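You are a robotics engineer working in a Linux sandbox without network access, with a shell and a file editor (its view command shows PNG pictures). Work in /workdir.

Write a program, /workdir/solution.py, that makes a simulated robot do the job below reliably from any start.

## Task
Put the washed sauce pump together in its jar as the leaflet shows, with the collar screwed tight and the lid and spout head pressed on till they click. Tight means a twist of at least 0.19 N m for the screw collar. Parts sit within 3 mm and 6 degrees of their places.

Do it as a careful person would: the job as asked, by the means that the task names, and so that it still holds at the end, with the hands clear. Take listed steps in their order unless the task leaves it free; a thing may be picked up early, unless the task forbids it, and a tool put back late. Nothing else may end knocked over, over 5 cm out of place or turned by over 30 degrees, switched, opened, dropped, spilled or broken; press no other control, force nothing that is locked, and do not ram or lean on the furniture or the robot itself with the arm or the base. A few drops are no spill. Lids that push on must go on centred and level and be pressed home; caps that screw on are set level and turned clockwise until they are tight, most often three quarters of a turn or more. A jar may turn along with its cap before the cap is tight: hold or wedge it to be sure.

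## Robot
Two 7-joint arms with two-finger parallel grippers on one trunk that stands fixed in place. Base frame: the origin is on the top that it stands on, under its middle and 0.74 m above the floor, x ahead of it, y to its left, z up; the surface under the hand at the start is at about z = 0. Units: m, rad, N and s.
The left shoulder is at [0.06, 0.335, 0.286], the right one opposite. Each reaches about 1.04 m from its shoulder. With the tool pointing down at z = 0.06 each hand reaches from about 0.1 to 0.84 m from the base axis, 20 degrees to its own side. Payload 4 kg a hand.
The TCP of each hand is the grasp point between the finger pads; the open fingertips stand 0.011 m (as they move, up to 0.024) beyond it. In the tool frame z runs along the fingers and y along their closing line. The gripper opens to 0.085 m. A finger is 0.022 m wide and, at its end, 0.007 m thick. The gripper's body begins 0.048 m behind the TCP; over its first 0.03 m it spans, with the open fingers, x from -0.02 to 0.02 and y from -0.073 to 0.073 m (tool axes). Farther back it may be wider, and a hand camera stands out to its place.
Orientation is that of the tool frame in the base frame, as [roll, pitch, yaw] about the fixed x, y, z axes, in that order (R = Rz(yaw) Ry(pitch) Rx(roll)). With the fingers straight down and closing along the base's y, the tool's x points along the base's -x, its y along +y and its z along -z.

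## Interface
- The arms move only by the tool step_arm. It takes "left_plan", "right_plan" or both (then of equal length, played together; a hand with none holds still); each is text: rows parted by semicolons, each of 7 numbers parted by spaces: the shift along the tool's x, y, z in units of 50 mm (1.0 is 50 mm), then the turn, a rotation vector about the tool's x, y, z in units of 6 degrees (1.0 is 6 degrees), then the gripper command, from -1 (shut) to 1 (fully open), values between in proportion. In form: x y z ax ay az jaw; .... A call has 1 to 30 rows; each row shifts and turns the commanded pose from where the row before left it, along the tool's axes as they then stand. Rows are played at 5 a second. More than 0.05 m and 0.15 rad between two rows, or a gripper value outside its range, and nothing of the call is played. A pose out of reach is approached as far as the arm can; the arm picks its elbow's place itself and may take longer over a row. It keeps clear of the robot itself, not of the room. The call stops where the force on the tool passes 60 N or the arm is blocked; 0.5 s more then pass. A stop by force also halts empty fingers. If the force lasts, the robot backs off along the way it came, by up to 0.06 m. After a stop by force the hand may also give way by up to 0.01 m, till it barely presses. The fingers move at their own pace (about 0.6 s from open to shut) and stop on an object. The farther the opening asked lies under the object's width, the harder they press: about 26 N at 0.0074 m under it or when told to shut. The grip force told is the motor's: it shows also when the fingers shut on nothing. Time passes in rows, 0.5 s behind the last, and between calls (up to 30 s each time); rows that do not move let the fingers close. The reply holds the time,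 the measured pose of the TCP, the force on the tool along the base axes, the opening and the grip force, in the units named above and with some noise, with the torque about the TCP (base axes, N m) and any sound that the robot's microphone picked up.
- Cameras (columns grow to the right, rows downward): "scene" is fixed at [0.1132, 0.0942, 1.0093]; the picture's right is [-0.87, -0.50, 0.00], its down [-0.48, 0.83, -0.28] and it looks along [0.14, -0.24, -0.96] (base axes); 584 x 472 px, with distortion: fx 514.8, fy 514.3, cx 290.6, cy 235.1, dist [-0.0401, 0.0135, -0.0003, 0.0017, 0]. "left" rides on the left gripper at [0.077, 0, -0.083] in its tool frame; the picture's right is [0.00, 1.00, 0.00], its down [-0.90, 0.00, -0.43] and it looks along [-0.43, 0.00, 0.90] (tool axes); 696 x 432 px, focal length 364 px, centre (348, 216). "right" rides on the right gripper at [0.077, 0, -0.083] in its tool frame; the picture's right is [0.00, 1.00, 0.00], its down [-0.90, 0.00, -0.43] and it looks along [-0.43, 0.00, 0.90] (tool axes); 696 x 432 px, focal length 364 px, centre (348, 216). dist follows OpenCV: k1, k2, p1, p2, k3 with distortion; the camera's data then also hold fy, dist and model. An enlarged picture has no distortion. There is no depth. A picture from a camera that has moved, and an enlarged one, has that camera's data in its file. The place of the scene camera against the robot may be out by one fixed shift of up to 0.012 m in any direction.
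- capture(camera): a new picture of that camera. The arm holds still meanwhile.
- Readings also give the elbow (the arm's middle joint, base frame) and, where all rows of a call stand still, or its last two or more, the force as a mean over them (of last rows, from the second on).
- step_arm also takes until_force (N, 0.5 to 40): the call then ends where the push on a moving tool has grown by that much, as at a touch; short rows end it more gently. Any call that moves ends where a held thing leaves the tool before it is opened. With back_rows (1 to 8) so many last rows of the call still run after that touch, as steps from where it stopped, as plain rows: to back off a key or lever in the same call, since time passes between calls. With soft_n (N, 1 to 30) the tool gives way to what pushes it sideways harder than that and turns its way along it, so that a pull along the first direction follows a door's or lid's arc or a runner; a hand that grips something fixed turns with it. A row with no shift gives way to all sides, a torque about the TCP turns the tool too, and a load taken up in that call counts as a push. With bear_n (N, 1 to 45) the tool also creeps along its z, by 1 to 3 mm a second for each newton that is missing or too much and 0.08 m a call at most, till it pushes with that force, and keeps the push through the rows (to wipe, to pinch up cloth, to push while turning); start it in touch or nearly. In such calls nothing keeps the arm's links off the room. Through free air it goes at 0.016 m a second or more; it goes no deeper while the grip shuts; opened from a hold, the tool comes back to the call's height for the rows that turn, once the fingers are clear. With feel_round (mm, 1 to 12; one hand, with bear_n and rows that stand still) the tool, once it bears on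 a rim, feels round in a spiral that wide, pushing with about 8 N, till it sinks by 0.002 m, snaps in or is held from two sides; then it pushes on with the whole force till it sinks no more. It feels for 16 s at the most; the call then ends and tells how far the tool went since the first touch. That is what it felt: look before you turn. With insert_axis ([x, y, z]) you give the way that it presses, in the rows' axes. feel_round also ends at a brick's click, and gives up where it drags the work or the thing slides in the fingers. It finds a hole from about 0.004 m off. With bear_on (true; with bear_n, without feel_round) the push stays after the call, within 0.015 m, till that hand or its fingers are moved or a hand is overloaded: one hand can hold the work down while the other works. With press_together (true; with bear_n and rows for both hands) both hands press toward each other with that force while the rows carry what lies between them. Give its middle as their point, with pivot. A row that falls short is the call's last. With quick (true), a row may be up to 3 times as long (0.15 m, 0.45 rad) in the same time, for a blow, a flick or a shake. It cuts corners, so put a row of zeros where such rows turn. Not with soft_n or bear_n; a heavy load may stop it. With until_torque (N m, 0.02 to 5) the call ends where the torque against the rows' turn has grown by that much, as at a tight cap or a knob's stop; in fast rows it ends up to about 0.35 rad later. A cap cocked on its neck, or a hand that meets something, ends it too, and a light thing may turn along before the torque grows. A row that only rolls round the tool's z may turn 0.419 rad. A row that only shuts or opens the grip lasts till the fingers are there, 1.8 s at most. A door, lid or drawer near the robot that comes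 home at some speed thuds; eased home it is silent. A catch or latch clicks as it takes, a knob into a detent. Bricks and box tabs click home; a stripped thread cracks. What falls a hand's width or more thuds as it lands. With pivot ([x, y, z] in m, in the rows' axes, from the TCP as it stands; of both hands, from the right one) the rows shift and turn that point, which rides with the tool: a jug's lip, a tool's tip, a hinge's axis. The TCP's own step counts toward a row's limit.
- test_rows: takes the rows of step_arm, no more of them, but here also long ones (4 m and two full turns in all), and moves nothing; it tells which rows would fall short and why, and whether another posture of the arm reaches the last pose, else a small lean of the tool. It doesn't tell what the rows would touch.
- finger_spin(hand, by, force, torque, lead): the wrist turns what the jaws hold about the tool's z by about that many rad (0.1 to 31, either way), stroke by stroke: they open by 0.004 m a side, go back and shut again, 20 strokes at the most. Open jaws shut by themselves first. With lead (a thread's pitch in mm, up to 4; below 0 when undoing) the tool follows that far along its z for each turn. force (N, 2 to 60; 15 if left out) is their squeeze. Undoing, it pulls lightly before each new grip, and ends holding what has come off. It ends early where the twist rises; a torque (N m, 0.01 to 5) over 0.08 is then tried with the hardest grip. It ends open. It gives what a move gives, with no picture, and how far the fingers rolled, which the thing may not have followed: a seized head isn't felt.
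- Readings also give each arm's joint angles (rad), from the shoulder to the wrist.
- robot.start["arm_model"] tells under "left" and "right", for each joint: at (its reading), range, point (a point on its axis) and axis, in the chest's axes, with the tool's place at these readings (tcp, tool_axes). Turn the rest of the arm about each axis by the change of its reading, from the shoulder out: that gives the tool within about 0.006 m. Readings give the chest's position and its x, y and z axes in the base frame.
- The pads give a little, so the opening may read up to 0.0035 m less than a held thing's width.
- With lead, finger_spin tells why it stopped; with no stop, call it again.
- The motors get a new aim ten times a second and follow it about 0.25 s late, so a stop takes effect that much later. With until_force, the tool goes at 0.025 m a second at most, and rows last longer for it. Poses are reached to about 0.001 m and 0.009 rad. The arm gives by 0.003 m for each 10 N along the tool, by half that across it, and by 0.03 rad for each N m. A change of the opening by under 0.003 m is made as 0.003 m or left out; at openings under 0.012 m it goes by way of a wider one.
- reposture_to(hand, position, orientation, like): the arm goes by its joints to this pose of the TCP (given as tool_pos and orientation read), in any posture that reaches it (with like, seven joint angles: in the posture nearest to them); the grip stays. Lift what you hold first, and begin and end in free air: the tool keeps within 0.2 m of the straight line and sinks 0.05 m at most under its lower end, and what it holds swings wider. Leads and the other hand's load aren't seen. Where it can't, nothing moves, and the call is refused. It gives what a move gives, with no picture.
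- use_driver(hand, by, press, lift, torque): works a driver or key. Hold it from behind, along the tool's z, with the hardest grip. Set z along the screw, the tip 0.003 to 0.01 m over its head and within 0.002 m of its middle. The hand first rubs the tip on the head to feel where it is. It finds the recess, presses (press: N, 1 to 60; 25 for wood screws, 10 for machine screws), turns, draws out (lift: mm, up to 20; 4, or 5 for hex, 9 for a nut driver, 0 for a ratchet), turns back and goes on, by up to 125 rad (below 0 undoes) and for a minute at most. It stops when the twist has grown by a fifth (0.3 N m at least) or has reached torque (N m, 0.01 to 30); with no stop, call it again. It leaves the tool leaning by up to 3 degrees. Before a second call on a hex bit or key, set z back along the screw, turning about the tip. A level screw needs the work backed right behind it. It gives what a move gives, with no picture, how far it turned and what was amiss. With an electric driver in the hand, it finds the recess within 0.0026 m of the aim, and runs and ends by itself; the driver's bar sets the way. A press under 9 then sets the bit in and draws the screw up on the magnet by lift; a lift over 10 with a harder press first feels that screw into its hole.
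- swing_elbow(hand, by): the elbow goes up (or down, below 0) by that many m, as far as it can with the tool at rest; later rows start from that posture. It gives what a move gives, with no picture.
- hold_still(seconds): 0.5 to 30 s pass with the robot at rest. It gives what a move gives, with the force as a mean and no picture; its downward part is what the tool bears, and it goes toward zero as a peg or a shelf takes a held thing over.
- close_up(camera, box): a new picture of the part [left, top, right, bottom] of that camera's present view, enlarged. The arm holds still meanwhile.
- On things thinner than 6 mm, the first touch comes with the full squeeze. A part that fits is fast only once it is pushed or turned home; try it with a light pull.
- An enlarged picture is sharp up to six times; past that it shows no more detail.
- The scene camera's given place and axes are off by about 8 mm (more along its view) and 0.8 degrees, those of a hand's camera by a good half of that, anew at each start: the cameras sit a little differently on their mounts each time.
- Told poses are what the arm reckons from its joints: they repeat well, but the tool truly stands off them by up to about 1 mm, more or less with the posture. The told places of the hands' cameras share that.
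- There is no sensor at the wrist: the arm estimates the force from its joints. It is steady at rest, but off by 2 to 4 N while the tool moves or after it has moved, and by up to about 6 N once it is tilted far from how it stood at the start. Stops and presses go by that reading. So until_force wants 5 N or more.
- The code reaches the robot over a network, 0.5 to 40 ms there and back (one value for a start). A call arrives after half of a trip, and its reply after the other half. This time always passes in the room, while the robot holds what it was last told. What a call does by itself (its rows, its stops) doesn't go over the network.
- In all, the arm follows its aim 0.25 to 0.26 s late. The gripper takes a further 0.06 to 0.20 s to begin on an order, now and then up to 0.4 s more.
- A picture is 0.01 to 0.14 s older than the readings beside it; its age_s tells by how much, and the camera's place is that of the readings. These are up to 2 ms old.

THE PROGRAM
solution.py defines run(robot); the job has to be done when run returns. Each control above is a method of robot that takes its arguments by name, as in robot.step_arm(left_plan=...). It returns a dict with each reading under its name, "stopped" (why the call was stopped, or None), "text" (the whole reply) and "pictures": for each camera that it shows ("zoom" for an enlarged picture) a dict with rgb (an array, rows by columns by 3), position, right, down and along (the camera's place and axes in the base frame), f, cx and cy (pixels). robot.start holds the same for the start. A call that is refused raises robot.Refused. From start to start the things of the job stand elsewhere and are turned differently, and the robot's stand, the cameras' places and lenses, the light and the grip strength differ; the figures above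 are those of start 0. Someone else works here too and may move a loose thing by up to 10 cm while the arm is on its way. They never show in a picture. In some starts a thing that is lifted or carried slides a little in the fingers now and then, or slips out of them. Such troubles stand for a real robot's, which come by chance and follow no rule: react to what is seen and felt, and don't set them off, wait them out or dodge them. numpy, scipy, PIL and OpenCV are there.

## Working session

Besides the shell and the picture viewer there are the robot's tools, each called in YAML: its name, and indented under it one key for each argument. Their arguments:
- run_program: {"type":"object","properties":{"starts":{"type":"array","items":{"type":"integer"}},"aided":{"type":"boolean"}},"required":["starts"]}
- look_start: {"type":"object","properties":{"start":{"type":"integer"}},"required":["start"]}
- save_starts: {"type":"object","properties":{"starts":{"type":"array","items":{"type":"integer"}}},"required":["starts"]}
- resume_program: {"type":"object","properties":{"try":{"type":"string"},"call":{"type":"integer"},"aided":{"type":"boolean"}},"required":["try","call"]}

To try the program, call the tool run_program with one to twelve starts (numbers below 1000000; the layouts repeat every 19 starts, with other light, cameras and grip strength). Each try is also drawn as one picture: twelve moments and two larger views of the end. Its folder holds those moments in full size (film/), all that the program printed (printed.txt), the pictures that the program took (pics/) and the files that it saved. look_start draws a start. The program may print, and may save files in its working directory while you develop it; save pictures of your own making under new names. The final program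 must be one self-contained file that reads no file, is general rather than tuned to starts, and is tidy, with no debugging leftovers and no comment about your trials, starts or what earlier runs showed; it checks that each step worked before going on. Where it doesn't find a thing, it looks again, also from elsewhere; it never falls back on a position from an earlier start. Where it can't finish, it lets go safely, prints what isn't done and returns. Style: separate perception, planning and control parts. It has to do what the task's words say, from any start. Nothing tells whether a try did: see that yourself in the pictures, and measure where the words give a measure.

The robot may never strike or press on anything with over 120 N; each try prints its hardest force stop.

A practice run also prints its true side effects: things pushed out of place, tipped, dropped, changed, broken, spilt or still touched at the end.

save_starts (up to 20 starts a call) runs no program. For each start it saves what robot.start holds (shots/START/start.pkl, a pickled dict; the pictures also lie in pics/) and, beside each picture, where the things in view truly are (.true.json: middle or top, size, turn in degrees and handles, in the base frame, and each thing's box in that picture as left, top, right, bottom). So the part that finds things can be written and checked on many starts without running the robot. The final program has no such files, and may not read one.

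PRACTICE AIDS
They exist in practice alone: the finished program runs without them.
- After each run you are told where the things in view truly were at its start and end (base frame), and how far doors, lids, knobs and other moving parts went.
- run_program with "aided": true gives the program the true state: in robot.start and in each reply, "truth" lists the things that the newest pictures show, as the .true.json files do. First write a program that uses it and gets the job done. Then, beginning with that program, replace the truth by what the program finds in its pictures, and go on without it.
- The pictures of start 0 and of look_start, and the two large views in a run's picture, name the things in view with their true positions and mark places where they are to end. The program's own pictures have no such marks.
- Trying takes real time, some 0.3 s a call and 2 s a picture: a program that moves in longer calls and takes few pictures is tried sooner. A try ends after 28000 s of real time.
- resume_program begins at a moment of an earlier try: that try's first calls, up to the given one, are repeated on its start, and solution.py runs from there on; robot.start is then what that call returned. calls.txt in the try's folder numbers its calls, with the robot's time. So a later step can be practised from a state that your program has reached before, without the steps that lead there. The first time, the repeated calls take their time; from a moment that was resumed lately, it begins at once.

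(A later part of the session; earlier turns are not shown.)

```bash
cd /workdir && wc -l src/*.py && cat src/00_head.py src/10_geometry.py src/20_shapes.py src/25_parts.py src/27_hand.py
```

```text
   27 src/00_head.py
  102 src/10_geometry.py
  202 src/20_shapes.py
   88 src/25_parts.py
   52 src/27_hand.py
  233 src/30_edges.py
  167 src/35_finding.py
  223 src/50_planning.py
  116 src/60_control.py
  164 src/70_bench.py
  267 src/80_job.py
 1641 total
"""Puts the sauce pump together in its jar, in the order of the leaflet.

The file has five parts: geometry, the shapes of the things, perception, planning and control.
The job itself comes last. Units are m, rad and N, and poses are 4 x 4 matrices in the base frame.
"""
import re
from copy import copy
from dataclasses import dataclass
from functools import cached_property
from itertools import product

import cv2
import numpy as np
from scipy.optimize import least_squares
from scipy.spatial.transform import Rotation

MM = 0.001
AHEAD, LEFT, UP = np.eye(3)


class Trouble(Exception):
    """A step did not work out; the message says why."""


class DeadEnd(Exception):
    """The job cannot go on; the message says why."""


# ======================================================================================
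# Geometry
# ======================================================================================

def make_pose(position=(0, 0, 0), rotation=None):
    pose = np.eye(4)
    pose[:3, 3] = position
    if rotation is not None:
        pose[:3, :3] = rotation
    return pose


def turn(rotvec):
    return Rotation.from_rotvec(rotvec).as_matrix()


def rotvec_of(rotation):
    return Rotation.from_matrix(rotation).as_rotvec()


def turn_onto(start, end):
    """The least rotation that takes one unit vector onto another."""
    axis = np.cross(start, end)
    return turn(unit(axis) * np.arctan2(np.linalg.norm(axis), start @ end))


def upright(x, y, z=0.0, yaw=0.0):
    return make_pose((x, y, z), turn([0, 0, yaw]))


def inverse(pose):
    return make_pose(-pose[:3, :3].T @ pose[:3, 3], pose[:3, :3].T)


def transform(pose, points):
    return np.asarray(points) @ pose[:3, :3].T + pose[:3, 3]


def shifted(pose, shift):
    return make_pose(pose[:3, 3] + shift, pose[:3, :3])


def raised(pose, height):
    return shifted(pose, height * UP)


def turned(pose, angle, centre=None):
    """The pose after a turn about the vertical through the centre, or through its own origin."""
    return displaced(pose, [0, 0, 0, 0, 0, angle], make_pose(pose[:3, 3] if centre is None else centre))


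def displaced(pose, step, frame):
    """The pose after a shift (step[:3]) and a turn (step[3:]) in the given frame."""
    return frame @ make_pose(step[:3], turn(step[3:])) @ inverse(frame) @ pose


def blend(start, end, share):
    rotation = start[:3, :3] @ turn(share * rotvec_of(start[:3, :3].T @ end[:3, :3]))
    return make_pose((1 - share) * start[:3, 3] + share * end[:3, 3], rotation)


def distance(a, b):
    return float(np.linalg.norm(a[:3, 3] - b[:3, 3]))


def ground_distance(a, b):
    return float(np.linalg.norm(a[:2, 3] - b[:2, 3]))


def angle_between(a, b):
    return float(np.linalg.norm(rotvec_of(a[:3, :3].T @ b[:3, :3])))


def yaw_of(pose):
    return float(np.arctan2(pose[1, 0], pose[0, 0]))


def tilt_of(pose):
    return float(np.arccos(np.clip(pose[2, 2], -1, 1)))


def is_standing(pose):
    return tilt_of(pose) < 0.5


def wrap(angle, period=2 * np.pi):
    return (angle + period / 2) % period - period / 2


def unit(vectors):
    return vectors / np.maximum(np.linalg.norm(vectors, axis=-1, keepdims=True), 1e-12)


def heading(yaw):
    return np.array([np.cos(yaw), np.sin(yaw), 0.0])


def tool_pose(position, yaw, pitch=0.0):
    """Fingers down, the hand's camera looking towards yaw; pitch swings the fingers that way too."""
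    return make_pose(position, turn([0, 0, yaw]) @ turn([0, -pitch, 0]) @ np.diag([-1.0, 1.0, -1.0]))

# ======================================================================================
# Shapes: what the things and the hands look like
# ======================================================================================

class Box:
    """A box between two corners."""

    def __init__(self, corner, opposite):
        self.low, self.high = np.minimum(corner, opposite), np.maximum(corner, opposite)

    @cached_property
    def corners(self):
        return np.array(list(product(*zip(self.low, self.high))))

    def gap(self, points):
        return np.linalg.norm(np.maximum(np.maximum(self.low - points, points - self.high), 0), axis=-1)

    def entry(self, points, eye):
        """How far from each point its line to the eye enters the box; infinite where it misses."""
        rays = unit(eye - points) + 1e-12
        first, second = (self.low - points) / rays, (self.high - points) / rays
        enters, leaves = np.maximum(np.minimum(first, second).max(axis=1), 0), np.maximum(first, second).min(axis=1)
        return np.where((leaves > enters) & (enters < np.linalg.norm(eye - points, axis=1)), enters, np.inf)

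    def hides(self, points, eye):
        return np.isfinite(self.entry(points, eye)) & (self.gap(eye) > 0)


class Turned:
    """A solid swept round its z axis from a closed profile of (radius, height) in mm.

    With a core, the profile runs round a rectangle of these half widths, which rounds its corners,
    and hole is the radius of a bore through that rectangle.
    The profile's corners are the edges that a camera sees, but for those listed as blank.
    """
    CELL = 0.1 * MM
    RAY_STEPS = np.cumsum(np.minimum(0.3 * MM * 1.15 ** np.arange(64), 2.5 * MM))

    def __init__(self, profile, core=(0, 0), hole=0, frame=None, blank=()):
        self.profile, self.core, self.hole = np.array(profile, float) * MM, np.array(core) * MM, hole * MM
        self.frame = np.eye(4) if frame is None else frame
        self.corners = [corner for i, corner in enumerate(self.profile) if corner[0] > 0 and i not in blank]
        (_, bottom), (radius, top) = self.profile.min(axis=0), self.profile.max(axis=0)
        self.bounds = Box((*(-self.core - radius), bottom), (*(self.core + radius), top))
        self.floor = bottom - 2 * self.CELL
        cells = np.rint((self.profile - [0, self.floor]) / self.CELL).astype(np.int32)
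        section = cv2.fillPoly(np.zeros(cells.max(axis=0)[::-1] + 3, np.uint8), [cells], 1)
        self.section = cv2.erode(section, np.ones((3, 3), np.uint8))

    def contains(self, local):
        radius = np.linalg.norm(np.maximum(np.abs(local[..., :2]) - self.core, 0), axis=-1)
        rows = np.clip((local[..., 2] - self.floor) / self.CELL + 0.5, 0, self.section.shape[0] - 1)
        columns = np.minimum(radius / self.CELL + 0.5, self.section.shape[1] - 1)
        inside = self.section[rows.astype(int), columns.astype(int)] > 0
        return inside & (np.hypot(local[..., 0], local[..., 1]) > self.hole) if self.hole else inside

    def hides(self, points, eye):
        points, eye = transform(inverse(self.frame), points), transform(inverse(self.frame), eye)
        entry = self.bounds.entry(points, eye)
        hidden = np.isfinite(entry)
        lengths = entry[hidden, None] + self.RAY_STEPS
        along_rays = points[hidden, None] + unit(eye - points[hidden])[:, None] * lengths[..., None]
        hidden[hidden] = self.contains(along_rays).any(axis=1)
        return hidden

    def loop(self, radius, height, spacing):
        """Points and tangents all round the solid at one point of its profile."""
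        count = 4 * max(2, int(np.ceil(radius * np.pi / 2 / spacing)))
        angles = (np.arange(count) + 0.5) * 2 * np.pi / count
        outward = np.stack([np.cos(angles), np.sin(angles)], axis=1)
        points = radius * outward + self.core * np.sign(outward)
        for side in np.array([[1, 0], [0, 1], [-1, 0], [0, -1]]):
            half = abs(self.core @ side[::-1])
            run = np.linspace(-half, half, int(2 * half / spacing) + 2)[1:-1, None]
            points = np.vstack([points, side * (self.core + radius) + run * side[::-1]])
            outward = np.vstack([outward, np.tile(side, (len(run), 1))])
        tangents = np.stack([-outward[:, 1], outward[:, 0], np.zeros(len(points))], axis=1)
        return np.column_stack([points, np.full(len(points), height)]), tangents

    def outlines(self, eye, spacing):
        """The straight outlines of the round walls, as seen from the eye."""
        lines = []
        for (radius, bottom), (next_radius, top) in zip(self.profile, self.profile[1:]):
            if radius == next_radius > 0 and top - bottom > spacing and np.hypot(*eye[:2]) > 1.2 * radius:
                heights = np.arange(bottom + spacing / 2, top, spacing)
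                for sign in (-1, 1):
                    angle = np.arctan2(eye[1], eye[0]) + sign * np.arccos(radius / np.hypot(*eye[:2]))
                    lines.append((radius * heading(angle) + np.outer(heights, UP), np.tile(UP, (len(heights), 1))))
        return lines

    def edges(self, eye, spacing):
        lines = [self.loop(radius, height, spacing) for radius, height in self.corners]
        if not self.core.any():
            lines += self.outlines(transform(inverse(self.frame), eye), spacing)
        return [(transform(self.frame, points), tangents @ self.frame[:3, :3].T) for points, tangents in lines]

    def surface(self, spacing):
        parts = []
        for start, end in zip(self.profile, np.roll(self.profile, -1, axis=0)):
            count = int(np.linalg.norm(end - start) / spacing) + 1
            parts += [self.loop(*corner, spacing)[0] for corner in np.linspace(start, end, count, endpoint=False)
                      if corner[0] > 0]
        across = [np.linspace(-half, half, int(2 * half / spacing) + 1) for half in self.core]
        parts += [np.array(list(product(*across, [height]))) for radius, height in self.profile if radius == 0]
        return transform(self.frame, np.vstack(parts))


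class Sphere(Turned):
    """A polished ball that rests on z = 0. Besides its outline it shows the horizon, mirrored."""

    def __init__(self, radius):
        angles = np.linspace(0, np.pi, 25)
        super().__init__(radius * np.stack([np.sin(angles), 1 - np.cos(angles)], axis=1))
        self.radius = radius * MM

    def edges(self, eye, spacing):
        sight = eye - self.radius * UP
        sine = self.radius / np.linalg.norm(sight)
        frame = make_pose(self.radius * UP, turn_onto(UP, unit(sight)))
        points, tangents = self.loop(self.radius * np.sqrt(1 - sine ** 2), self.radius * sine, spacing)
        normals = unit(unit(sight) + unit(self.loop(self.radius, 0, spacing)[0]))
        return [(transform(frame, points), tangents @ frame[:3, :3].T),
                (self.radius * (UP + normals), unit(np.roll(normals, -1, axis=0) - np.roll(normals, 1, axis=0)))]


class Coil(Turned):
    """A right-handed spring of round wire; rises lists (turns, height in mm) along the wire."""

    def __init__(self, radius, wire, rises):
        self.turns, heights = np.array(rises, float).T
        top = heights[-1] + wire
        super().__init__([(radius - wire, 0), (radius + wire, 0), (radius + wire, top), (radius - wire, top)])
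        self.radius, self.wire, self.heights = radius * MM, wire * MM, heights * MM

    def contains(self, local):
        share = np.arctan2(local[..., 1], local[..., 0]) / (2 * np.pi) % 1
        nearest = np.rint(np.interp(local[..., 2], self.heights, self.turns) - share) + share
        above = local[..., 2] - np.interp(nearest, self.turns, self.heights)
        return np.hypot(np.hypot(local[..., 0], local[..., 1]) - self.radius, above) < 0.8 * self.wire

    def edges(self, eye, spacing):
        turns = np.arange(0, self.turns[-1], 1.5 * spacing / (2 * np.pi * self.radius))
        line = np.column_stack([self.radius * np.cos(2 * np.pi * turns), self.radius * np.sin(2 * np.pi * turns),
                                np.interp(turns, self.turns, self.heights)])
        tangents = unit(np.gradient(line, axis=0))
        across = self.wire * unit(np.cross(tangents, eye - line))
        return [(line + across, tangents), (line - across, tangents)]


class Shape:
    """One or more solids in a common frame. Grain is the spacing of the points that stand for its surface."""

    def __init__(self, *solids, grain=3 * MM):
        self.solids, self.grain = solids, grain

    def hides(self, points, eye):
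        """Which points lie behind this shape, as seen from the eye."""
        return np.any([solid.hides(points, eye) for solid in self.solids], axis=0)

    def edges(self, eye, spacing):
        """Points and tangents of the edges that the eye sees."""
        lines = [line for solid in self.solids for line in solid.edges(eye, spacing * self.grain / (3 * MM))]
        points, tangents = (np.vstack(part) for part in zip(*lines))
        seen = ~self.hides(points, eye)
        return points[seen], tangents[seen]

    @cached_property
    def surface(self):
        points = np.vstack([solid.surface(self.grain) for solid in self.solids])
        return points[np.unique(np.rint(points / self.grain), axis=0, return_index=True)[1]]

    @cached_property
    def middle(self):
        return (self.surface.min(axis=0) + self.surface.max(axis=0)) / 2

    @cached_property
    def radius(self):
        return float(np.linalg.norm(self.surface - self.middle, axis=1).max())

    @cached_property
    def samples(self):
        """A few dozen points from all over the surface."""
        return self.surface[np.linspace(0, len(self.surface) - 1, 40).astype(int)]

    def heights(self, pose):
        """The lowest and the highest z of the shape at the pose."""
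        heights = transform(pose, self.surface)[:, 2]
        return heights.min(), heights.max()

    def resting(self, rotation):
        """The pose in which the shape, turned like this, rests on z = 0 with its middle over the origin."""
        pose = make_pose(-rotation @ self.middle, rotation)
        return raised(pose, -self.heights(pose)[0])


def hidden_from(eye, points, screens):
    """Which points lie behind one of the screens, a list of (shape, pose)."""
    hidden = np.zeros(len(points), bool)
    for shape, pose in screens:
        to_shape = inverse(pose)
        hidden[~hidden] = shape.hides(transform(to_shape, points[~hidden]), transform(to_shape, eye))
    return hidden

# ======================================================================================
# The things of the job. Each has its origin under its axis, where it meets the table when it stands.
# ======================================================================================

@dataclass
class Thing:
    """What a thing looks like, and how it can lie on the table."""
    shape: Shape
    colour: str
    period: float = 0.0     # the turn after which it looks the same when it stands; 0 where it is round
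    falls: tuple = ()       # the other ways in which it comes to rest, as degrees about its y and then its x axis
    swing: float = np.pi    # how far it may stand turned
    bulk: Shape = None      # what it hides of other things, where its shape has gaps

    @cached_property
    def lies(self):
        """Its poses at rest, the standing one first."""
        return [self.shape.resting(Rotation.from_euler("yx", fall, degrees=True).as_matrix())
                for fall in ((0, 0), *self.falls)]

    @property
    def coarse_step(self):
        """The step at which a wide view is searched for it."""
        return float(np.clip(self.shape.radius / 9, 2.5 * MM, 8 * MM))

    def middle(self, pose):
        return transform(pose, self.shape.middle)

    def top(self, pose):
        return transform(pose, 2 * self.shape.middle[2] * UP)

    def on_table(self, pose):
        """The pose in which it would rest on the table, straight under the given one."""
        rotation = turn(yaw_of(pose) * UP) if is_standing(pose) else pose[:3, :3]
        return shifted(self.shape.resting(rotation), self.middle(pose) * (1, 1, 0))


def lying_along(start, direction):
    """A frame at start (in mm) whose z axis runs in the given direction of the y-z plane."""
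    return make_pose(np.array(start) * MM, turn([np.arctan2(-direction[0], direction[1]), 0, 0]))


ON_SIDE, OVERTURNED = (90, 0), (180, 0)
THINGS = dict(
    jar=Thing(Shape(Turned([(0, 0), (14, 0), (14, 9), (13, 10), (0, 10)], core=(63, 63)),
                    Turned([(4, 10), (10, 10), (10, 99), (9, 100), (5, 100), (4, 99)], core=(50, 50), blank=(0,)),
                    grain=4 * MM),
              "grey", np.pi / 2),
    leaflet=Thing(Shape(Turned([(0, -2), (1, -2), (1, 0), (0, 0)], core=(152, 209), blank=(1,),
                               frame=make_pose((0.0765, 0, 0.1335), turn([0, -np.radians(60), 0]))), grain=0.012),
                  "grey", 2 * np.pi, swing=0.4),
    lid=Thing(Shape(Turned([(0, 8), (11, 8), (11, 12), (9, 14), (0, 14)], core=(50, 50), hole=16.3),
                    Turned([(1, 0), (3.5, 0), (3.5, 8), (1, 8)], core=(50, 50)),
                    Turned([(16.3, 8), (22.2, 8), (22.2, 14), (22.2, 33), (21.2, 34), (18.3, 34), (16.3, 32)],
                           blank=(0, 1))),
              "grey", np.pi / 2),
    spout=Thing(Shape(Turned([(8.6, 0), (18, 0), (19, 1), (19, 30), (17, 32), (0, 32), (0, 14), (6, 14), (6, 2.5)]),
                      Turned([(0, 0), (5.2, 0), (5.2, 60), (0, 60)], frame=lying_along((0, -18, 22), (-1, 0)),
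                             blank=(1, 2)),
                      Turned([(0, 0), (5.2, 0), (5.2, 13), (0, 13)], frame=lying_along((0, -80.5, 20), (-0.45, -0.9)),
                             blank=(1,))),
                "red", 2 * np.pi, ((90, 9), (-90, 9), OVERTURNED)),
    bush=Thing(Shape(Turned([(8.6, 0), (11.4, 0), (12.4, 1), (12.4, 8), (20.4, 8), (20.4, 16.6), (20, 17),
                             (6.8, 17), (6.4, 16.6), (6.4, 2.2)])),
               "blue", 0, (ON_SIDE, OVERTURNED)),
    ring=Thing(Shape(Turned([(8.6, 0), (13.5, 0), (13.9, 0.4), (13.9, 15.6), (13.5, 16), (8.6, 16),
                             (6.7, 14.1), (6.7, 1.9)])),
               "yellow", 0, (ON_SIDE,)),
    collar=Thing(Shape(Turned([(23, 0), (28, 0), (28, 34.5), (26.5, 36), (10.3, 36), (9.8, 35.5), (9.8, 32),
                               (23, 32)])),
                 "grey", 0, (ON_SIDE, OVERTURNED)),
    barrel=Thing(Shape(Turned([(0, 0), (13, 0), (16, 3), (16, 114), (21, 114), (21, 121.6), (20.6, 122),
                               (15, 122), (13, 120), (13, 10), (0, 10)], blank=(9,))),
                 "grey", 0, ((87.5, 0),)),
    rest=Thing(Shape(Turned([(0, 0), (1, 0), (1, 10), (0, 10)], core=(24, 24)),
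                     Turned([(5.5, 10), (9.3, 10), (9.3, 20), (5.5, 20)], blank=(0,))),
               "plain", np.pi / 2),
    spring=Thing(Shape(Coil(11, 1, [(0, 1), (1, 3), (9, 55), (10, 57)])), "grey", 2 * np.pi, (ON_SIDE,),
                 bulk=Shape(Turned([(10, 0), (12, 0), (12, 58), (10, 58)]))),
    plunger=Thing(Shape(Turned([(0, 0), (10.4, 0), (12.4, 2), (12.4, 16), (6, 16), (6, 94.2), (4.2, 96), (0, 96)])),
                  "plain", 0, ((94.7, 0),)),
    ball=Thing(Shape(Sphere(9)), "plain"),
)

POST = Shape(Turned([(0, 0), (52, 0), (52, 300), (0, 300)]), grain=0.01)
TRUNK = Shape(Turned([(0, 0), (65, 0), (65, 300), (0, 300)]), grain=0.01)
FIXTURES = [(POST, upright(0.06, 0.335)), (POST, upright(0.06, -0.335)), (TRUNK, upright(0, 0))]
HAND_CAMERA = np.array([0.077, 0, -0.083])


def fingertip(opening):
    """How far the fingertips stand beyond the TCP."""
    return float(np.sqrt(0.05715 ** 2 - (opening / 2 - 0.0054) ** 2)) - 0.0325


def hand_boxes(opening):
    """Boxes round the hand and the wrist, in the tool frame."""
    tip, half = fingertip(opening), opening / 2
    boxes = [Box((-0.02, -0.038, -0.08), (0.02, 0.038, -0.048)),
             Box((-0.056, -0.045, -0.15), (0.045, 0.045, -0.076)),
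             Box((0.04, -0.022, -0.12), (0.098, 0.022, -0.074)),
             Box((-0.05, -0.05, -0.36), (0.09, 0.05, -0.145))]
    for side in (-1, 1):
        boxes += [Box((-0.011, side * half, tip - 0.006), (0.011, side * (half + 0.0075), tip)),
                  Box((-0.011, side * half, tip - 0.045), (0.011, side * (half + 0.015), tip - 0.006)),
                  Box((-0.02, side * max(half - 0.012, 0.007), -0.08), (0.02, side * (half + 0.035), tip - 0.045))]
    return boxes


@dataclass
class Part:
    """How one part goes in, and how it is held."""
    name: str
    host: str               # the thing whose top it is aimed at
    seat: float             # the height at which it comes to rest there
    width: float            # where the fingers hold it when it stands
    hold: float             # how far over its bottom the fingertips are then
    waist: tuple = None     # the width and the place along its axis where they hold it after a fall
    press: float = None     # the opening with which the fingertips can press on its top
    snaps: bool = False
    thread: float = 0.0     # how far it is screwed down from its seat
    covers: tuple = None    # for a polished part that sinks into the barrel: a circle there that it then hides

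    @property
    def thing(self):
        return THINGS[self.name]


PARTS = (
    Part("lid", "jar", 0.092, 0.0444, 0.018, press=0.032, snaps=True),
    Part("barrel", "lid", 0.014, 0.042, 0.108, waist=(0.032, 0.075), press=0.028),
    Part("ball", "barrel", 0.020, 0.018, 0.002, covers=(0.004, 0.006)),
    Part("spring", "barrel", 0.040, 0.024, 0.043, waist=(0.024, 0.036), covers=(0.0113, 0.026)),
    Part("plunger", "barrel", 0.098, 0.012, 0.078, waist=(0.012, 0.062), press=0.0),
    Part("bush", "plunger", 0.128, 0.0408, 0.005, waist=(0.0408, 0.012), press=0.018),
    Part("collar", "lid", 0.123, 0.056, 0.020, waist=(0.056, 0.018), press=0.032, thread=0.009),
    Part("ring", "plunger", 0.150, 0.0278, 0.003, waist=(0.0278, 0.008), press=0.015),
    Part("spout", "plunger", 0.180, 0.038, 0.012, waist=(0.038, 0.008), press=0.0, snaps=True),
)
```

```bash
cd /workdir && cat src/80_job.py
```

```text
class Assembly:
    """Puts the parts in, one by one, and looks after each step whether it has worked."""
    ROUNDS = 12             # of looking and acting, for one part
    HOVER = 0.05            # a hand stops this far over its goal to look
    CARRY_STEP = 0.015
    HOME = 2.5 * MM         # a part that is seen this near its place counts as home
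    TIGHT = 0.28            # N m

    def __init__(self, bench):
        self.bench, self.grasp, self.hold, self.source = bench, None, None, None

    @property
    def arm(self):
        return self.bench.arm

    def install(self, part):
        """Does for the part whatever its state calls for, over and over, till it is home."""
        bench = self.bench
        bench.sounds.clear()
        for _ in range(self.ROUNDS):
            try:
                if not self.is_threaded(part):
                    bench.locate(part.name)
                    bench.review([bench.look()], part.name, "leaflet")
                elif self.drive_home(part):
                    bench.stack.append(part.name)
                    return
                if is_standing(bench.poses[part.name]):
                    self.insert(part)
                else:
                    self.set_upright(part)
            except Trouble as trouble:
                print(f"{part.name}: {trouble}")
                self.let_go(part)
                bench.locate("lid" if "lid" in bench.stack else "jar")
        raise DeadEnd(f"the {part.name} would not go in")

    # Taking, carrying and putting down

    def pick(self, part, grasp):
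        """Comes down on the part, looks once more that it is still there, and grips it."""
        bench, thing, tool = self.bench, part.thing, grasp.tool
        bench.use(grasp.side)
        self.arm.set_fingers(grasp.opening)
        self.arm.travel(raised(tool, self.HOVER))
        for height in (self.HOVER, 0):
            self.arm.descend(raised(tool, height))
            old = bench.poses[part.name]
            pose = bench.measure(part.name, old, 0.008 if height else 0.004)
            if pose is None:
                raise Trouble("it is no longer where it was seen")
            bench.place(part.name, pose)
            tool = shifted(tool, (thing.middle(pose) - thing.middle(old)) * (1, 1, 0))
        self.arm.move(tool, step=2 * MM)
        self.arm.set_fingers(0)
        self.arm.settle()
        self.grasp, self.source, self.hold = grasp, tool, inverse(self.arm.pose) @ pose
        self.check_hold(part)

    def check_hold(self, part):
        self.bench.poses[part.name] = self.arm.pose @ self.hold
        if not self.arm.holds(self.grasp.width):
            raise Trouble("it is not between the fingers")

    def carry(self, part, goal):
        """Takes the held part up, across and down to the tool's goal."""
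        body = transform(self.hold, part.thing.shape.surface)
        boxes = hand_boxes(self.grasp.width) + [Box(body.min(axis=0), body.max(axis=0))]
        start = raised(self.arm.aim, 0.03)
        path = route(self.arm.side, start, goal, boxes, self.bench.obstacles(part.name))
        if path:
            self.arm.move(*path, goal, step=self.CARRY_STEP)
        else:
            self.arm.travel(goal)
        self.check_hold(part)

    def measure_hold(self, part):
        """Looks how the part sits between the fingers. The glints on a polished one would only mislead."""
        self.arm.settle()
        self.check_hold(part)
        if not part.covers:
            guess = self.arm.pose @ self.hold
            pads = self.arm.pose @ make_pose((fingertip(self.grasp.width) - PAD) * UP)
            fit = fit_held(part.thing, guess, self.bench.zoom(part.name, guess, 0.015), pads)
            if fit.support < CLEARLY_SEEN:
                raise Trouble("it does not sit between the fingers as it should")
            self.hold = inverse(self.arm.pose) @ fit.pose
            self.bench.poses[part.name] = fit.pose

    def release(self, part):
        """Opens the fingers and draws them up past the part."""
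        pose = self.bench.poses[part.name] = self.arm.pose @ self.hold
        opening, self.grasp = self.grasp.opening, None
        self.arm.set_fingers(opening)
        self.arm.move(raised(self.arm.aim, max(part.thing.shape.heights(pose)[1] + 0.05 - self.arm.aim[2, 3], 0.02)),
                      step=self.CARRY_STEP)

    def put_down(self, part, tool):
        """Carries the part to where the tool's pose lets it rest on the table, and leaves it there."""
        self.carry(part, raised(tool, 0.03))
        self.arm.feel(tool, 6, step=3 * MM)
        self.release(part)

    def let_go(self, part):
        """After trouble: puts back what is still held, and brings the hand up into free air."""
        if self.grasp and self.arm.holds(self.grasp.width):
            try:
                self.put_down(part, self.source)
            except Trouble as trouble:
                print(f"{part.name}: {trouble}")
        if self.grasp:
            self.bench.poses[part.name] = self.arm.pose @ self.hold
            self.arm.set_fingers(self.grasp.opening)
            self.grasp = None
        self.arm.rise()

    def set_upright(self, part):
        grasp, tool = plan_righting(part, self.bench.poses[part.name], self.bench.obstacles(part.name))
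        self.pick(part, grasp)
        self.put_down(part, tool)

    # Putting in

    def line_up(self, part):
        """The tool's pose that has the held part upright on the axis of its host, with its bottom at z = 0."""
        bench = self.bench
        self.measure_hold(part)
        host = bench.measure(part.host, bench.poses[part.host], 0.005)
        if host is None:
            raise Trouble(f"the {part.host} is not where it was")
        if THINGS[part.host].period:
            bench.place(part.host, host)
        mouth = THINGS[part.host].top(host)
        yaw = yaw_of(self.arm.pose @ self.hold)
        if part.snaps:
            yaw += wrap(yaw_of(bench.poses["jar"]) - yaw, np.pi / 2)
        return upright(*mouth[:2], 0, yaw) @ inverse(self.hold)

    def insert(self, part):
        """Fetches a standing part and lowers it into or onto the parts before it."""
        bench, pose = self.bench, self.bench.poses[part.name]
        grasp, tool = plan_insertion(part, pose, bench.poses["jar"], bench.top, bench.obstacles(part.name))
        self.pick(part, grasp)
        tool = raised(tool, -(tool @ self.hold)[2, 3])
        hover, mouth = bench.top + self.HOVER, THINGS[part.host].shape.heights(bench.poses[part.host])[1]
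        self.carry(part, raised(tool, hover))
        for _ in range(3):
            planned, tool = tool, self.line_up(part)
            if distance(planned, tool) > 4 * MM or angle_between(planned, tool) > 0.1:
                self.arm.move(raised(tool, hover), step=5 * MM)
                tool = self.line_up(part)
            if self.lower(part, tool, mouth):
                return self.release(part)
            self.arm.move(raised(tool, hover), step=self.CARRY_STEP)
        raise Trouble(f"it catches on the {part.host}")

    def lower(self, part, tool, mouth):
        """Lowers the held part as far as it goes and the fingers have room. Returns whether it has gone in."""
        arm, bench = self.arm, self.bench
        ready = raised(tool, mouth + 4 * MM)
        arm.move(raised(tool, bench.top + 0.015), step=0.01)
        if not arm.feel(ready, 8):
            arm.trim(ready)
            hand = hand_boxes(self.grasp.width) + hand_boxes(self.grasp.opening)
            reach = mouth + 4 * MM - part.seat + (8 if part.snaps else 2) * MM
            bottom = raised(arm.aim, -lowest_release(ready, hand, bench.obstacles(part.name), reach))
            touched = arm.feel(bottom, 8, step=3 * MM)
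            self.check_hold(part)
            height = bench.poses[part.name][2, 3]
            if part.snaps and height < mouth - 4 * MM:
                arm.feel(bottom, 22, step=MM)
            return not touched or height < max(mouth - 5 * MM, part.seat + 1.5 * MM)
        self.check_hold(part)
        return False

    # Driving home

    def is_threaded(self, part):
        """Whether a part that was last known to be over the jar now sits on its axis; notes its pose if so."""
        bench, last = self.bench, self.bench.poses.get(part.name)
        if last is None or ground_distance(last, bench.poses["jar"]) > 0.02:
            return False
        home = upright(*bench.poses["jar"][:2, 3], part.seat - part.thread, yaw_of(last))
        over = raised(home, max(part.thing.shape.heights(last)[1], bench.top) - home[2, 3])[:3, 3]
        if part.covers:
            self.arm.travel(fingers_down(bench.side, self.arm.joints, over + 0.15 * UP, bench.camera.mount[:3, 3]))
            found = home if covers_dark(bench.poses["barrel"], bench.zoom(part.name, home), *part.covers) else None
        else:
            self.arm.travel(fingers_down(bench.side, self.arm.joints, over + 0.06 * UP, np.zeros(3)))
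            rise = max(last[2, 3] - home[2, 3], 0)
            view = bench.zoom(part.name, raised(home, min(rise, 0.01)), 0.012 + rise / 2)
            fit = fit_threaded(part.thing, home, view, rise + 3 * MM)
            found = fit.pose if fit.support > CLEARLY_SEEN else None
        if found is not None:
            bench.poses[part.name] = found
        return found is not None

    def is_home(self, part):
        pose = self.bench.poses[part.name]
        return abs(pose[2, 3] - part.seat + part.thread) < self.HOME and tilt_of(pose) < 0.07

    def awaits_click(self, part):
        """Whether the part has yet to click, or something has popped out again."""
        return self.bench.sounds[-1] == "pop" if self.bench.sounds else part.snaps

    def drive_home(self, part):
        """Presses or screws down a part that sits on the axis. Returns whether it is then home."""
        if part.thread:
            self.screw_down(part)
        elif part.snaps:
            self.press(part, 28)
        elif self.is_home(part):
            return True
        else:
            self.press(part, 15)
        if self.awaits_click(part):
            self.press(part, 40)
        return self.is_threaded(part) and self.is_home(part) and not self.awaits_click(part)

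    def press(self, part, force):
        """Pushes the part down with the fingertips."""
        arm, pose = self.arm, self.bench.poses[part.name]
        tool = fingers_down(arm.side, arm.joints, part.thing.top(pose), fingertip(part.press) * UP)
        arm.set_fingers(part.press)
        arm.travel(raised(tool, 0.015))
        if not arm.feel(raised(tool, 2 * MM), 8):
            arm.feel(raised(tool, part.seat - part.thread - pose[2, 3] - force / 2 * MM), force,
                     step=MM if force > 20 else 2 * MM)
        arm.move(raised(tool, 0.04))

    def screw_down(self, part):
        """Screws the part down, then feels in small steps that it is tight."""
        arm, pose = self.arm, self.bench.poses[part.name]
        tool = fingers_down(arm.side, np.zeros(7), pose[:3, 3] + part.hold * UP, fingertip(part.width) * UP)
        arm.set_fingers(part.width + 0.016)
        arm.travel(tool)
        arm.trim(tool)
        if not any(arm.screw(20, 3 * MM, 0.25) for _ in range(3)):
            raise Trouble("it turns without getting tight")
        arm.move(turned(arm.aim, 0.6), turned(arm.aim, 0.55), rest=3)
        idle, twists = arm.twist, []
        arm.set_fingers(0)
        while len(twists) < 12 and not (len(twists) > 2 and np.mean(twists[-3:]) > self.TIGHT):
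            arm.move(turned(arm.aim, -0.015), rest=3)
            twists.append(abs(arm.twist - idle))
        arm.set_fingers(part.width + 0.016)
        arm.move(raised(arm.aim, self.HOVER), step=self.CARRY_STEP)
        if np.mean(twists[-3:]) <= self.TIGHT:
            raise Trouble("it is not tight yet")


def run(robot):
    bench = Bench(robot)
    assembly = Assembly(bench)
    try:
        bench.survey()
        for part in PARTS:
            assembly.install(part)
            print(f"The {part.name} is in.")
    except (Trouble, DeadEnd) as reason:
        missing = [part.name for part in PARTS if part.name not in bench.stack]
        print(f"Stopped: {reason}. Not put in: {', '.join(missing)}.")
    for side, arm in bench.arms.items():
        try:
            arm.travel(lookouts(side)[0])
        except Trouble as trouble:
            print(f"The {side} hand is not back in its place: {trouble}")
```

```bash
cd /workdir && cat src/60_control.py src/70_bench.py
```

```text
# ======================================================================================
# Control
# ======================================================================================

class Arm:
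    """One arm: its latest readings, the pose that it was last sent to, and its moves."""
    ROW_SHIFT, ROW_TURN, ROWS_PER_CALL = 0.05, np.radians(6), 30
    WIDEST, CAREFUL_BELOW = 0.085, 0.2

    def __init__(self, robot, side, sounds):
        self.robot, self.side, self.sounds = robot, side, sounds
        self.read(robot.start)
        self.aim, self.asked_opening = self.pose, min(self.opening, self.WIDEST)

    def read(self, reply):
        """Takes in a reply. Returns why its call was stopped, or None."""
        rotation = Rotation.from_euler("xyz", reply[f"{self.side}_orientation"]).as_matrix()
        self.pose = make_pose(reply[f"{self.side}_tool_pos"], rotation)
        self.force = np.array(reply[f"{self.side}_force"])
        self.twist = reply[f"{self.side}_ft_torque"][2]
        self.joints = np.array(reply[f"{self.side}_joint angles"])
        self.opening = reply[f"{self.side}_opening"]
        self.sounds += re.findall("snap|pop", " ".join(re.findall("heard:.*", reply["text"])))
        self.at_rest = False
        return reply["stopped"]

    def row(self, start, end):
        step = inverse(start) @ end
        numbers = [*step[:3, 3] / self.ROW_SHIFT, *rotvec_of(step[:3, :3]) / self.ROW_TURN,
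                   2 * self.asked_opening / self.WIDEST - 1]
        return " ".join(f"{number:.6f}" for number in numbers)

    def follow(self, poses, **options):
        """Plays one row for each pose. Returns why it stopped early, or None."""
        for first in range(0, len(poses), self.ROWS_PER_CALL):
            part = [self.aim, *poses[first:first + self.ROWS_PER_CALL]]
            plan = "; ".join(self.row(a, b) for a, b in zip(part, part[1:]))
            reply = self.robot.step_arm(**{f"{self.side}_plan": plan}, **options)
            stopped = self.read(reply) or ("it is out of reach" if "out of reach" in reply["text"] else None)
            self.aim = self.pose if stopped else part[-1]
            if stopped or distance(self.pose, self.aim) > 0.012:
                return stopped or "the arm is held back"
        return None

    def line(self, goals, step):
        poses = []
        for start, end in zip([self.aim, *goals], goals):
            count = int(max(distance(start, end) / step - 1e-6, angle_between(start, end) / 0.13)) + 1
            poses += [blend(start, end, (i + 1) / count) for i in range(count)]
        return poses

    def move(self, *goals, step=0.03, rest=0):
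        """Goes straight from goal to goal by step metres a row, then stays there for rest rows."""
        stopped = self.follow(self.line(goals, step) + [goals[-1]] * rest)
        if stopped:
            raise Trouble(stopped)

    def feel(self, goal, force, step=5 * MM):
        """Goes straight for the goal till the push has grown by force. Returns whether it was stopped."""
        return bool(self.follow(self.line([goal], step), until_force=force))

    def trim(self, goal):
        """Makes up for what the tool stands off the goal that it was sent to."""
        for _ in range(2):
            self.settle()
            if distance(self.pose, goal) < 0.25 * MM and angle_between(self.pose, goal) < 0.003:
                break
            self.move(goal @ inverse(self.pose) @ self.aim)

    def descend(self, goal):
        """Comes down to the goal: briskly at first, and with care where things may stand."""
        careful = raised(goal, max(self.CAREFUL_BELOW - goal[2, 3], 0))
        if self.aim[2, 3] > careful[2, 3] + MM:
            self.move(careful)
        if distance(self.aim, goal) > 0.1 * MM and self.feel(goal, 10):
            raise Trouble("the hand met something on its way down")

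    def rise(self):
        if self.aim[2, 3] < TRAVEL_HEIGHT - MM:
            stopped = self.follow(self.line([overhead(self.aim)], 0.03))
            if self.pose[2, 3] < TRAVEL_HEIGHT - 0.03:
                raise Trouble(stopped)

    def travel(self, goal):
        """Rises, swings over the table by its joints and comes down to the goal."""
        self.rise()
        above = overhead(goal)
        try:
            stopped = self.read(self.robot.reposture_to(
                hand=self.side, position=above[:3, 3].tolist(), like=joints_for(self.side, above).tolist(),
                orientation=Rotation.from_matrix(above[:3, :3]).as_euler("xyz").tolist()))
        except self.robot.Refused as refusal:
            raise Trouble(str(refusal)) from refusal
        self.aim = self.pose if stopped else above
        if stopped:
            raise Trouble(stopped)
        self.descend(goal)

    def set_fingers(self, opening):
        self.asked_opening = float(np.clip(opening, 0, self.WIDEST))
        self.follow([self.aim] * 5)

    def holds(self, width):
        return self.asked_opening == 0 and abs(self.opening - width) < 4.5 * MM

    def screw(self, angle, pitch, twist):
        """Turns what lies between the fingers clockwise, stroke by stroke. Returns whether the twist was reached."""
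        stopped = self.read(self.robot.finger_spin(hand=self.side, by=angle, force=20, torque=twist, lead=pitch / MM))
        self.aim, self.asked_opening = self.pose, self.opening
        return "twist" in (stopped or "")

    def settle(self):
        if not self.at_rest:
            self.read(self.robot.hold_still(seconds=0.5))
            self.at_rest = True
# ======================================================================================
# The job
# ======================================================================================

CLEARLY_SEEN = 0.45     # the least support of a fit in an enlarged view
LIKELY = 0.2            # the least rating of a place in wide views
TABLE = ((-0.02, 0.82), (-0.72, 0.72))
WORKTOP = ((0.04, 0.64), (-0.6, 0.6))
FAR_EDGE = ((0.45, 0.8), (-0.36, 0.36))


class Bench:
    """The two hands with their cameras, what they have heard, and where they have seen the things."""

    def __init__(self, robot):
        self.sounds, self.side, self.poses, self.stack = [], None, {}, ["jar"]
        self.arms = {side: Arm(robot, side, self.sounds) for side in SIDES}
        self.cameras = {side: Camera(robot, arm) for side, arm in self.arms.items()}

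    @property
    def arm(self):
        return self.arms[self.side]

    @property
    def camera(self):
        return self.cameras[self.side]

    @property
    def top(self):
        """How high the jar and the parts in it reach."""
        return max(THINGS[name].shape.heights(self.poses[name])[1] for name in self.stack)

    def screens(self, *but):
        return FIXTURES + [(THINGS[name].bulk or THINGS[name].shape, pose) for name, pose in self.poses.items()
                           if name not in but]

    def obstacles(self, *but):
        return np.vstack([transform(pose, shape.surface) for shape, pose in self.screens(*but)])

    def use(self, side):
        """Makes this hand the working one, while the other waits out of the way."""
        if side != self.side:
            other, = set(SIDES) - {side}
            self.arms[other].travel(lookouts(other)[0])
            self.side = side

    def past_fingers(self, view):
        return view.behind([(Shape(*hand_boxes(self.arm.opening)[4:]), self.arm.pose)])

    def look(self):
        return self.past_fingers(self.camera.look())

    def zoom(self, name, pose, margin=0.012):
        """An enlarged view of the thing at the pose, behind all else that is known."""
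        points = transform(pose, THINGS[name].shape.surface)
        open_to_view = ~hidden_from((self.arm.pose @ self.camera.mount)[:3, 3], points, self.screens(name))
        view = self.past_fingers(self.camera.zoom(points[open_to_view] if open_to_view.any() else points, margin))
        return view.behind(view.screens + self.screens(name))

    def tour(self, far=False):
        """Wide views of the table from both hands."""
        views = []
        for side in sorted(SIDES, key=lambda side: side != self.side):
            self.use(side)
            for pose in lookouts(side, far):
                self.arm.travel(pose)
                views.append(self.look())
        return views

    def place(self, name, pose):
        """Notes a thing's pose. The jar and its lid take along all that is in them."""
        if name in self.stack and name in self.poses:
            old = self.poses[name]
            quarter_turn = THINGS[name].period
            moved = upright(*pose[:2, 3], old[2, 3], yaw_of(old) + wrap(yaw_of(pose) - yaw_of(old), quarter_turn))
            self.poses.update({member: moved @ inverse(old) @ self.poses[member] for member in self.stack})
        else:
            self.poses[name] = pose

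    def measure(self, name, guess, reach=0.008):
        """The pose of a resting thing near the guess, from where the hand is now, or None."""
        fit = fit_resting(THINGS[name], guess, self.zoom(name, guess, reach + 0.004), reach)
        return fit.pose if fit.support > CLEARLY_SEEN * (1 if self.camera.calibrated else 0.75) else None

    def confirm(self, name, guess):
        """Looks closely from above whether the thing is near the guess, and notes its pose if so."""
        points = transform(guess, THINGS[name].shape.samples)
        sideways = points[:, 1].mean()
        self.use(self.side if SIDES[self.side] * sideways > -0.05 else "left" if sideways > 0 else "right")
        tool = viewpoint(self.side, self.arm.joints, points, self.screens(name, *self.stack[1:]), self.obstacles())
        if tool is None:
            return False
        self.arm.travel(tool)
        pose = self.measure(name, guess, 0.014)
        if pose is not None:
            self.place(name, pose)
        return pose is not None

    def candidates(self, name, views, region):
        """Where the wide views may show the thing: on the table, or fallen onto the jar."""
        thing = THINGS[name]
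        views = [view.behind(view.screens + self.screens(*(self.stack if name in self.stack else [name])))
                 for view in views]
        if name in self.stack:
            places = scan(thing, thing.lies, views, region, self.poses[name][2, 3] if name in self.poses else 0.0)
        else:
            shelf = 0.106 if "lid" in self.stack else 0.096
            places = scan(thing, thing.lies, views, region)
            places += scan(thing, thing.lies, views, np.add.outer(self.poses["jar"][:2, 3], (-0.06, 0.05)), shelf)
        return [fit.pose for fit in distinct(thing, places) if fit.support > LIKELY]

    def locate(self, name):
        """Looks at a thing where it was last seen. If it is not there, searches ever more widely."""
        last = self.poses.get(name)
        if last is not None and self.confirm(name, last if name in self.stack else THINGS[name].on_table(last)):
            return
        searches = [(lambda: [self.look()], WORKTOP), (self.tour, WORKTOP)] + 2 * [(lambda: self.tour(True), TABLE)]
        for take_views, region in searches:
            if any(self.confirm(name, guess) for guess in self.candidates(name, take_views(), region)[:3]):
                return
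        raise DeadEnd(f"the {name} is nowhere to be seen")

    def review(self, views, *but):
        """Brings the places of the loose things up to date, as far as the wide views can tell."""
        for name, thing in THINGS.items():
            if name in self.stack or name in but:
                continue
            screened = [view.behind(view.screens + self.screens(name)) for view in views]
            known = name in self.poses
            if known and (rate(thing, self.poses[name], screened) or Fit(None, 1)).support > LIKELY / 2:
                continue
            if known or len(views) > 1:
                places = scan(thing, thing.lies if known else thing.lies[:1], screened,
                              FAR_EDGE if name == "leaflet" else WORKTOP)
                if places and places[0].support > LIKELY:
                    self.poses[name] = places[0].pose

    def survey(self):
        """Finds the jar, sets both cameras true on it, and then finds all else."""
        self.use("left")
        self.arm.travel(lookouts("left")[0])
        self.locate("jar")
        for side in sorted(SIDES, key=lambda side: side != self.side):
            jar_views = self.calibrate_camera(side)
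        views = self.tour()
        self.review(views)
        jar_views = [view.behind(view.screens + self.screens("jar")) for view in jar_views + views]
        self.poses["jar"] = face_label(self.poses["jar"], jar_views)

    def calibrate_camera(self, side):
        """Finds how this hand's camera truly sits. Returns the views of the jar that this took."""
        for _ in range(3):
            self.use(side)
            views = []
            for pose in calibration_poses(side, self.poses["jar"]):
                self.arm.travel(pose)
                views.append(self.zoom("jar", self.poses["jar"], 0.02))
            correction, fit = calibrate(THINGS["jar"], self.poses["jar"], views)
            if fit.support > 0.55:
                self.camera.mount, self.camera.calibrated = self.camera.mount @ correction, True
                self.place("jar", fit.pose)
                return [view.corrected(correction) for view in views]
            self.locate("jar")
        raise DeadEnd(f"the {side} hand's views of the jar do not agree")
```

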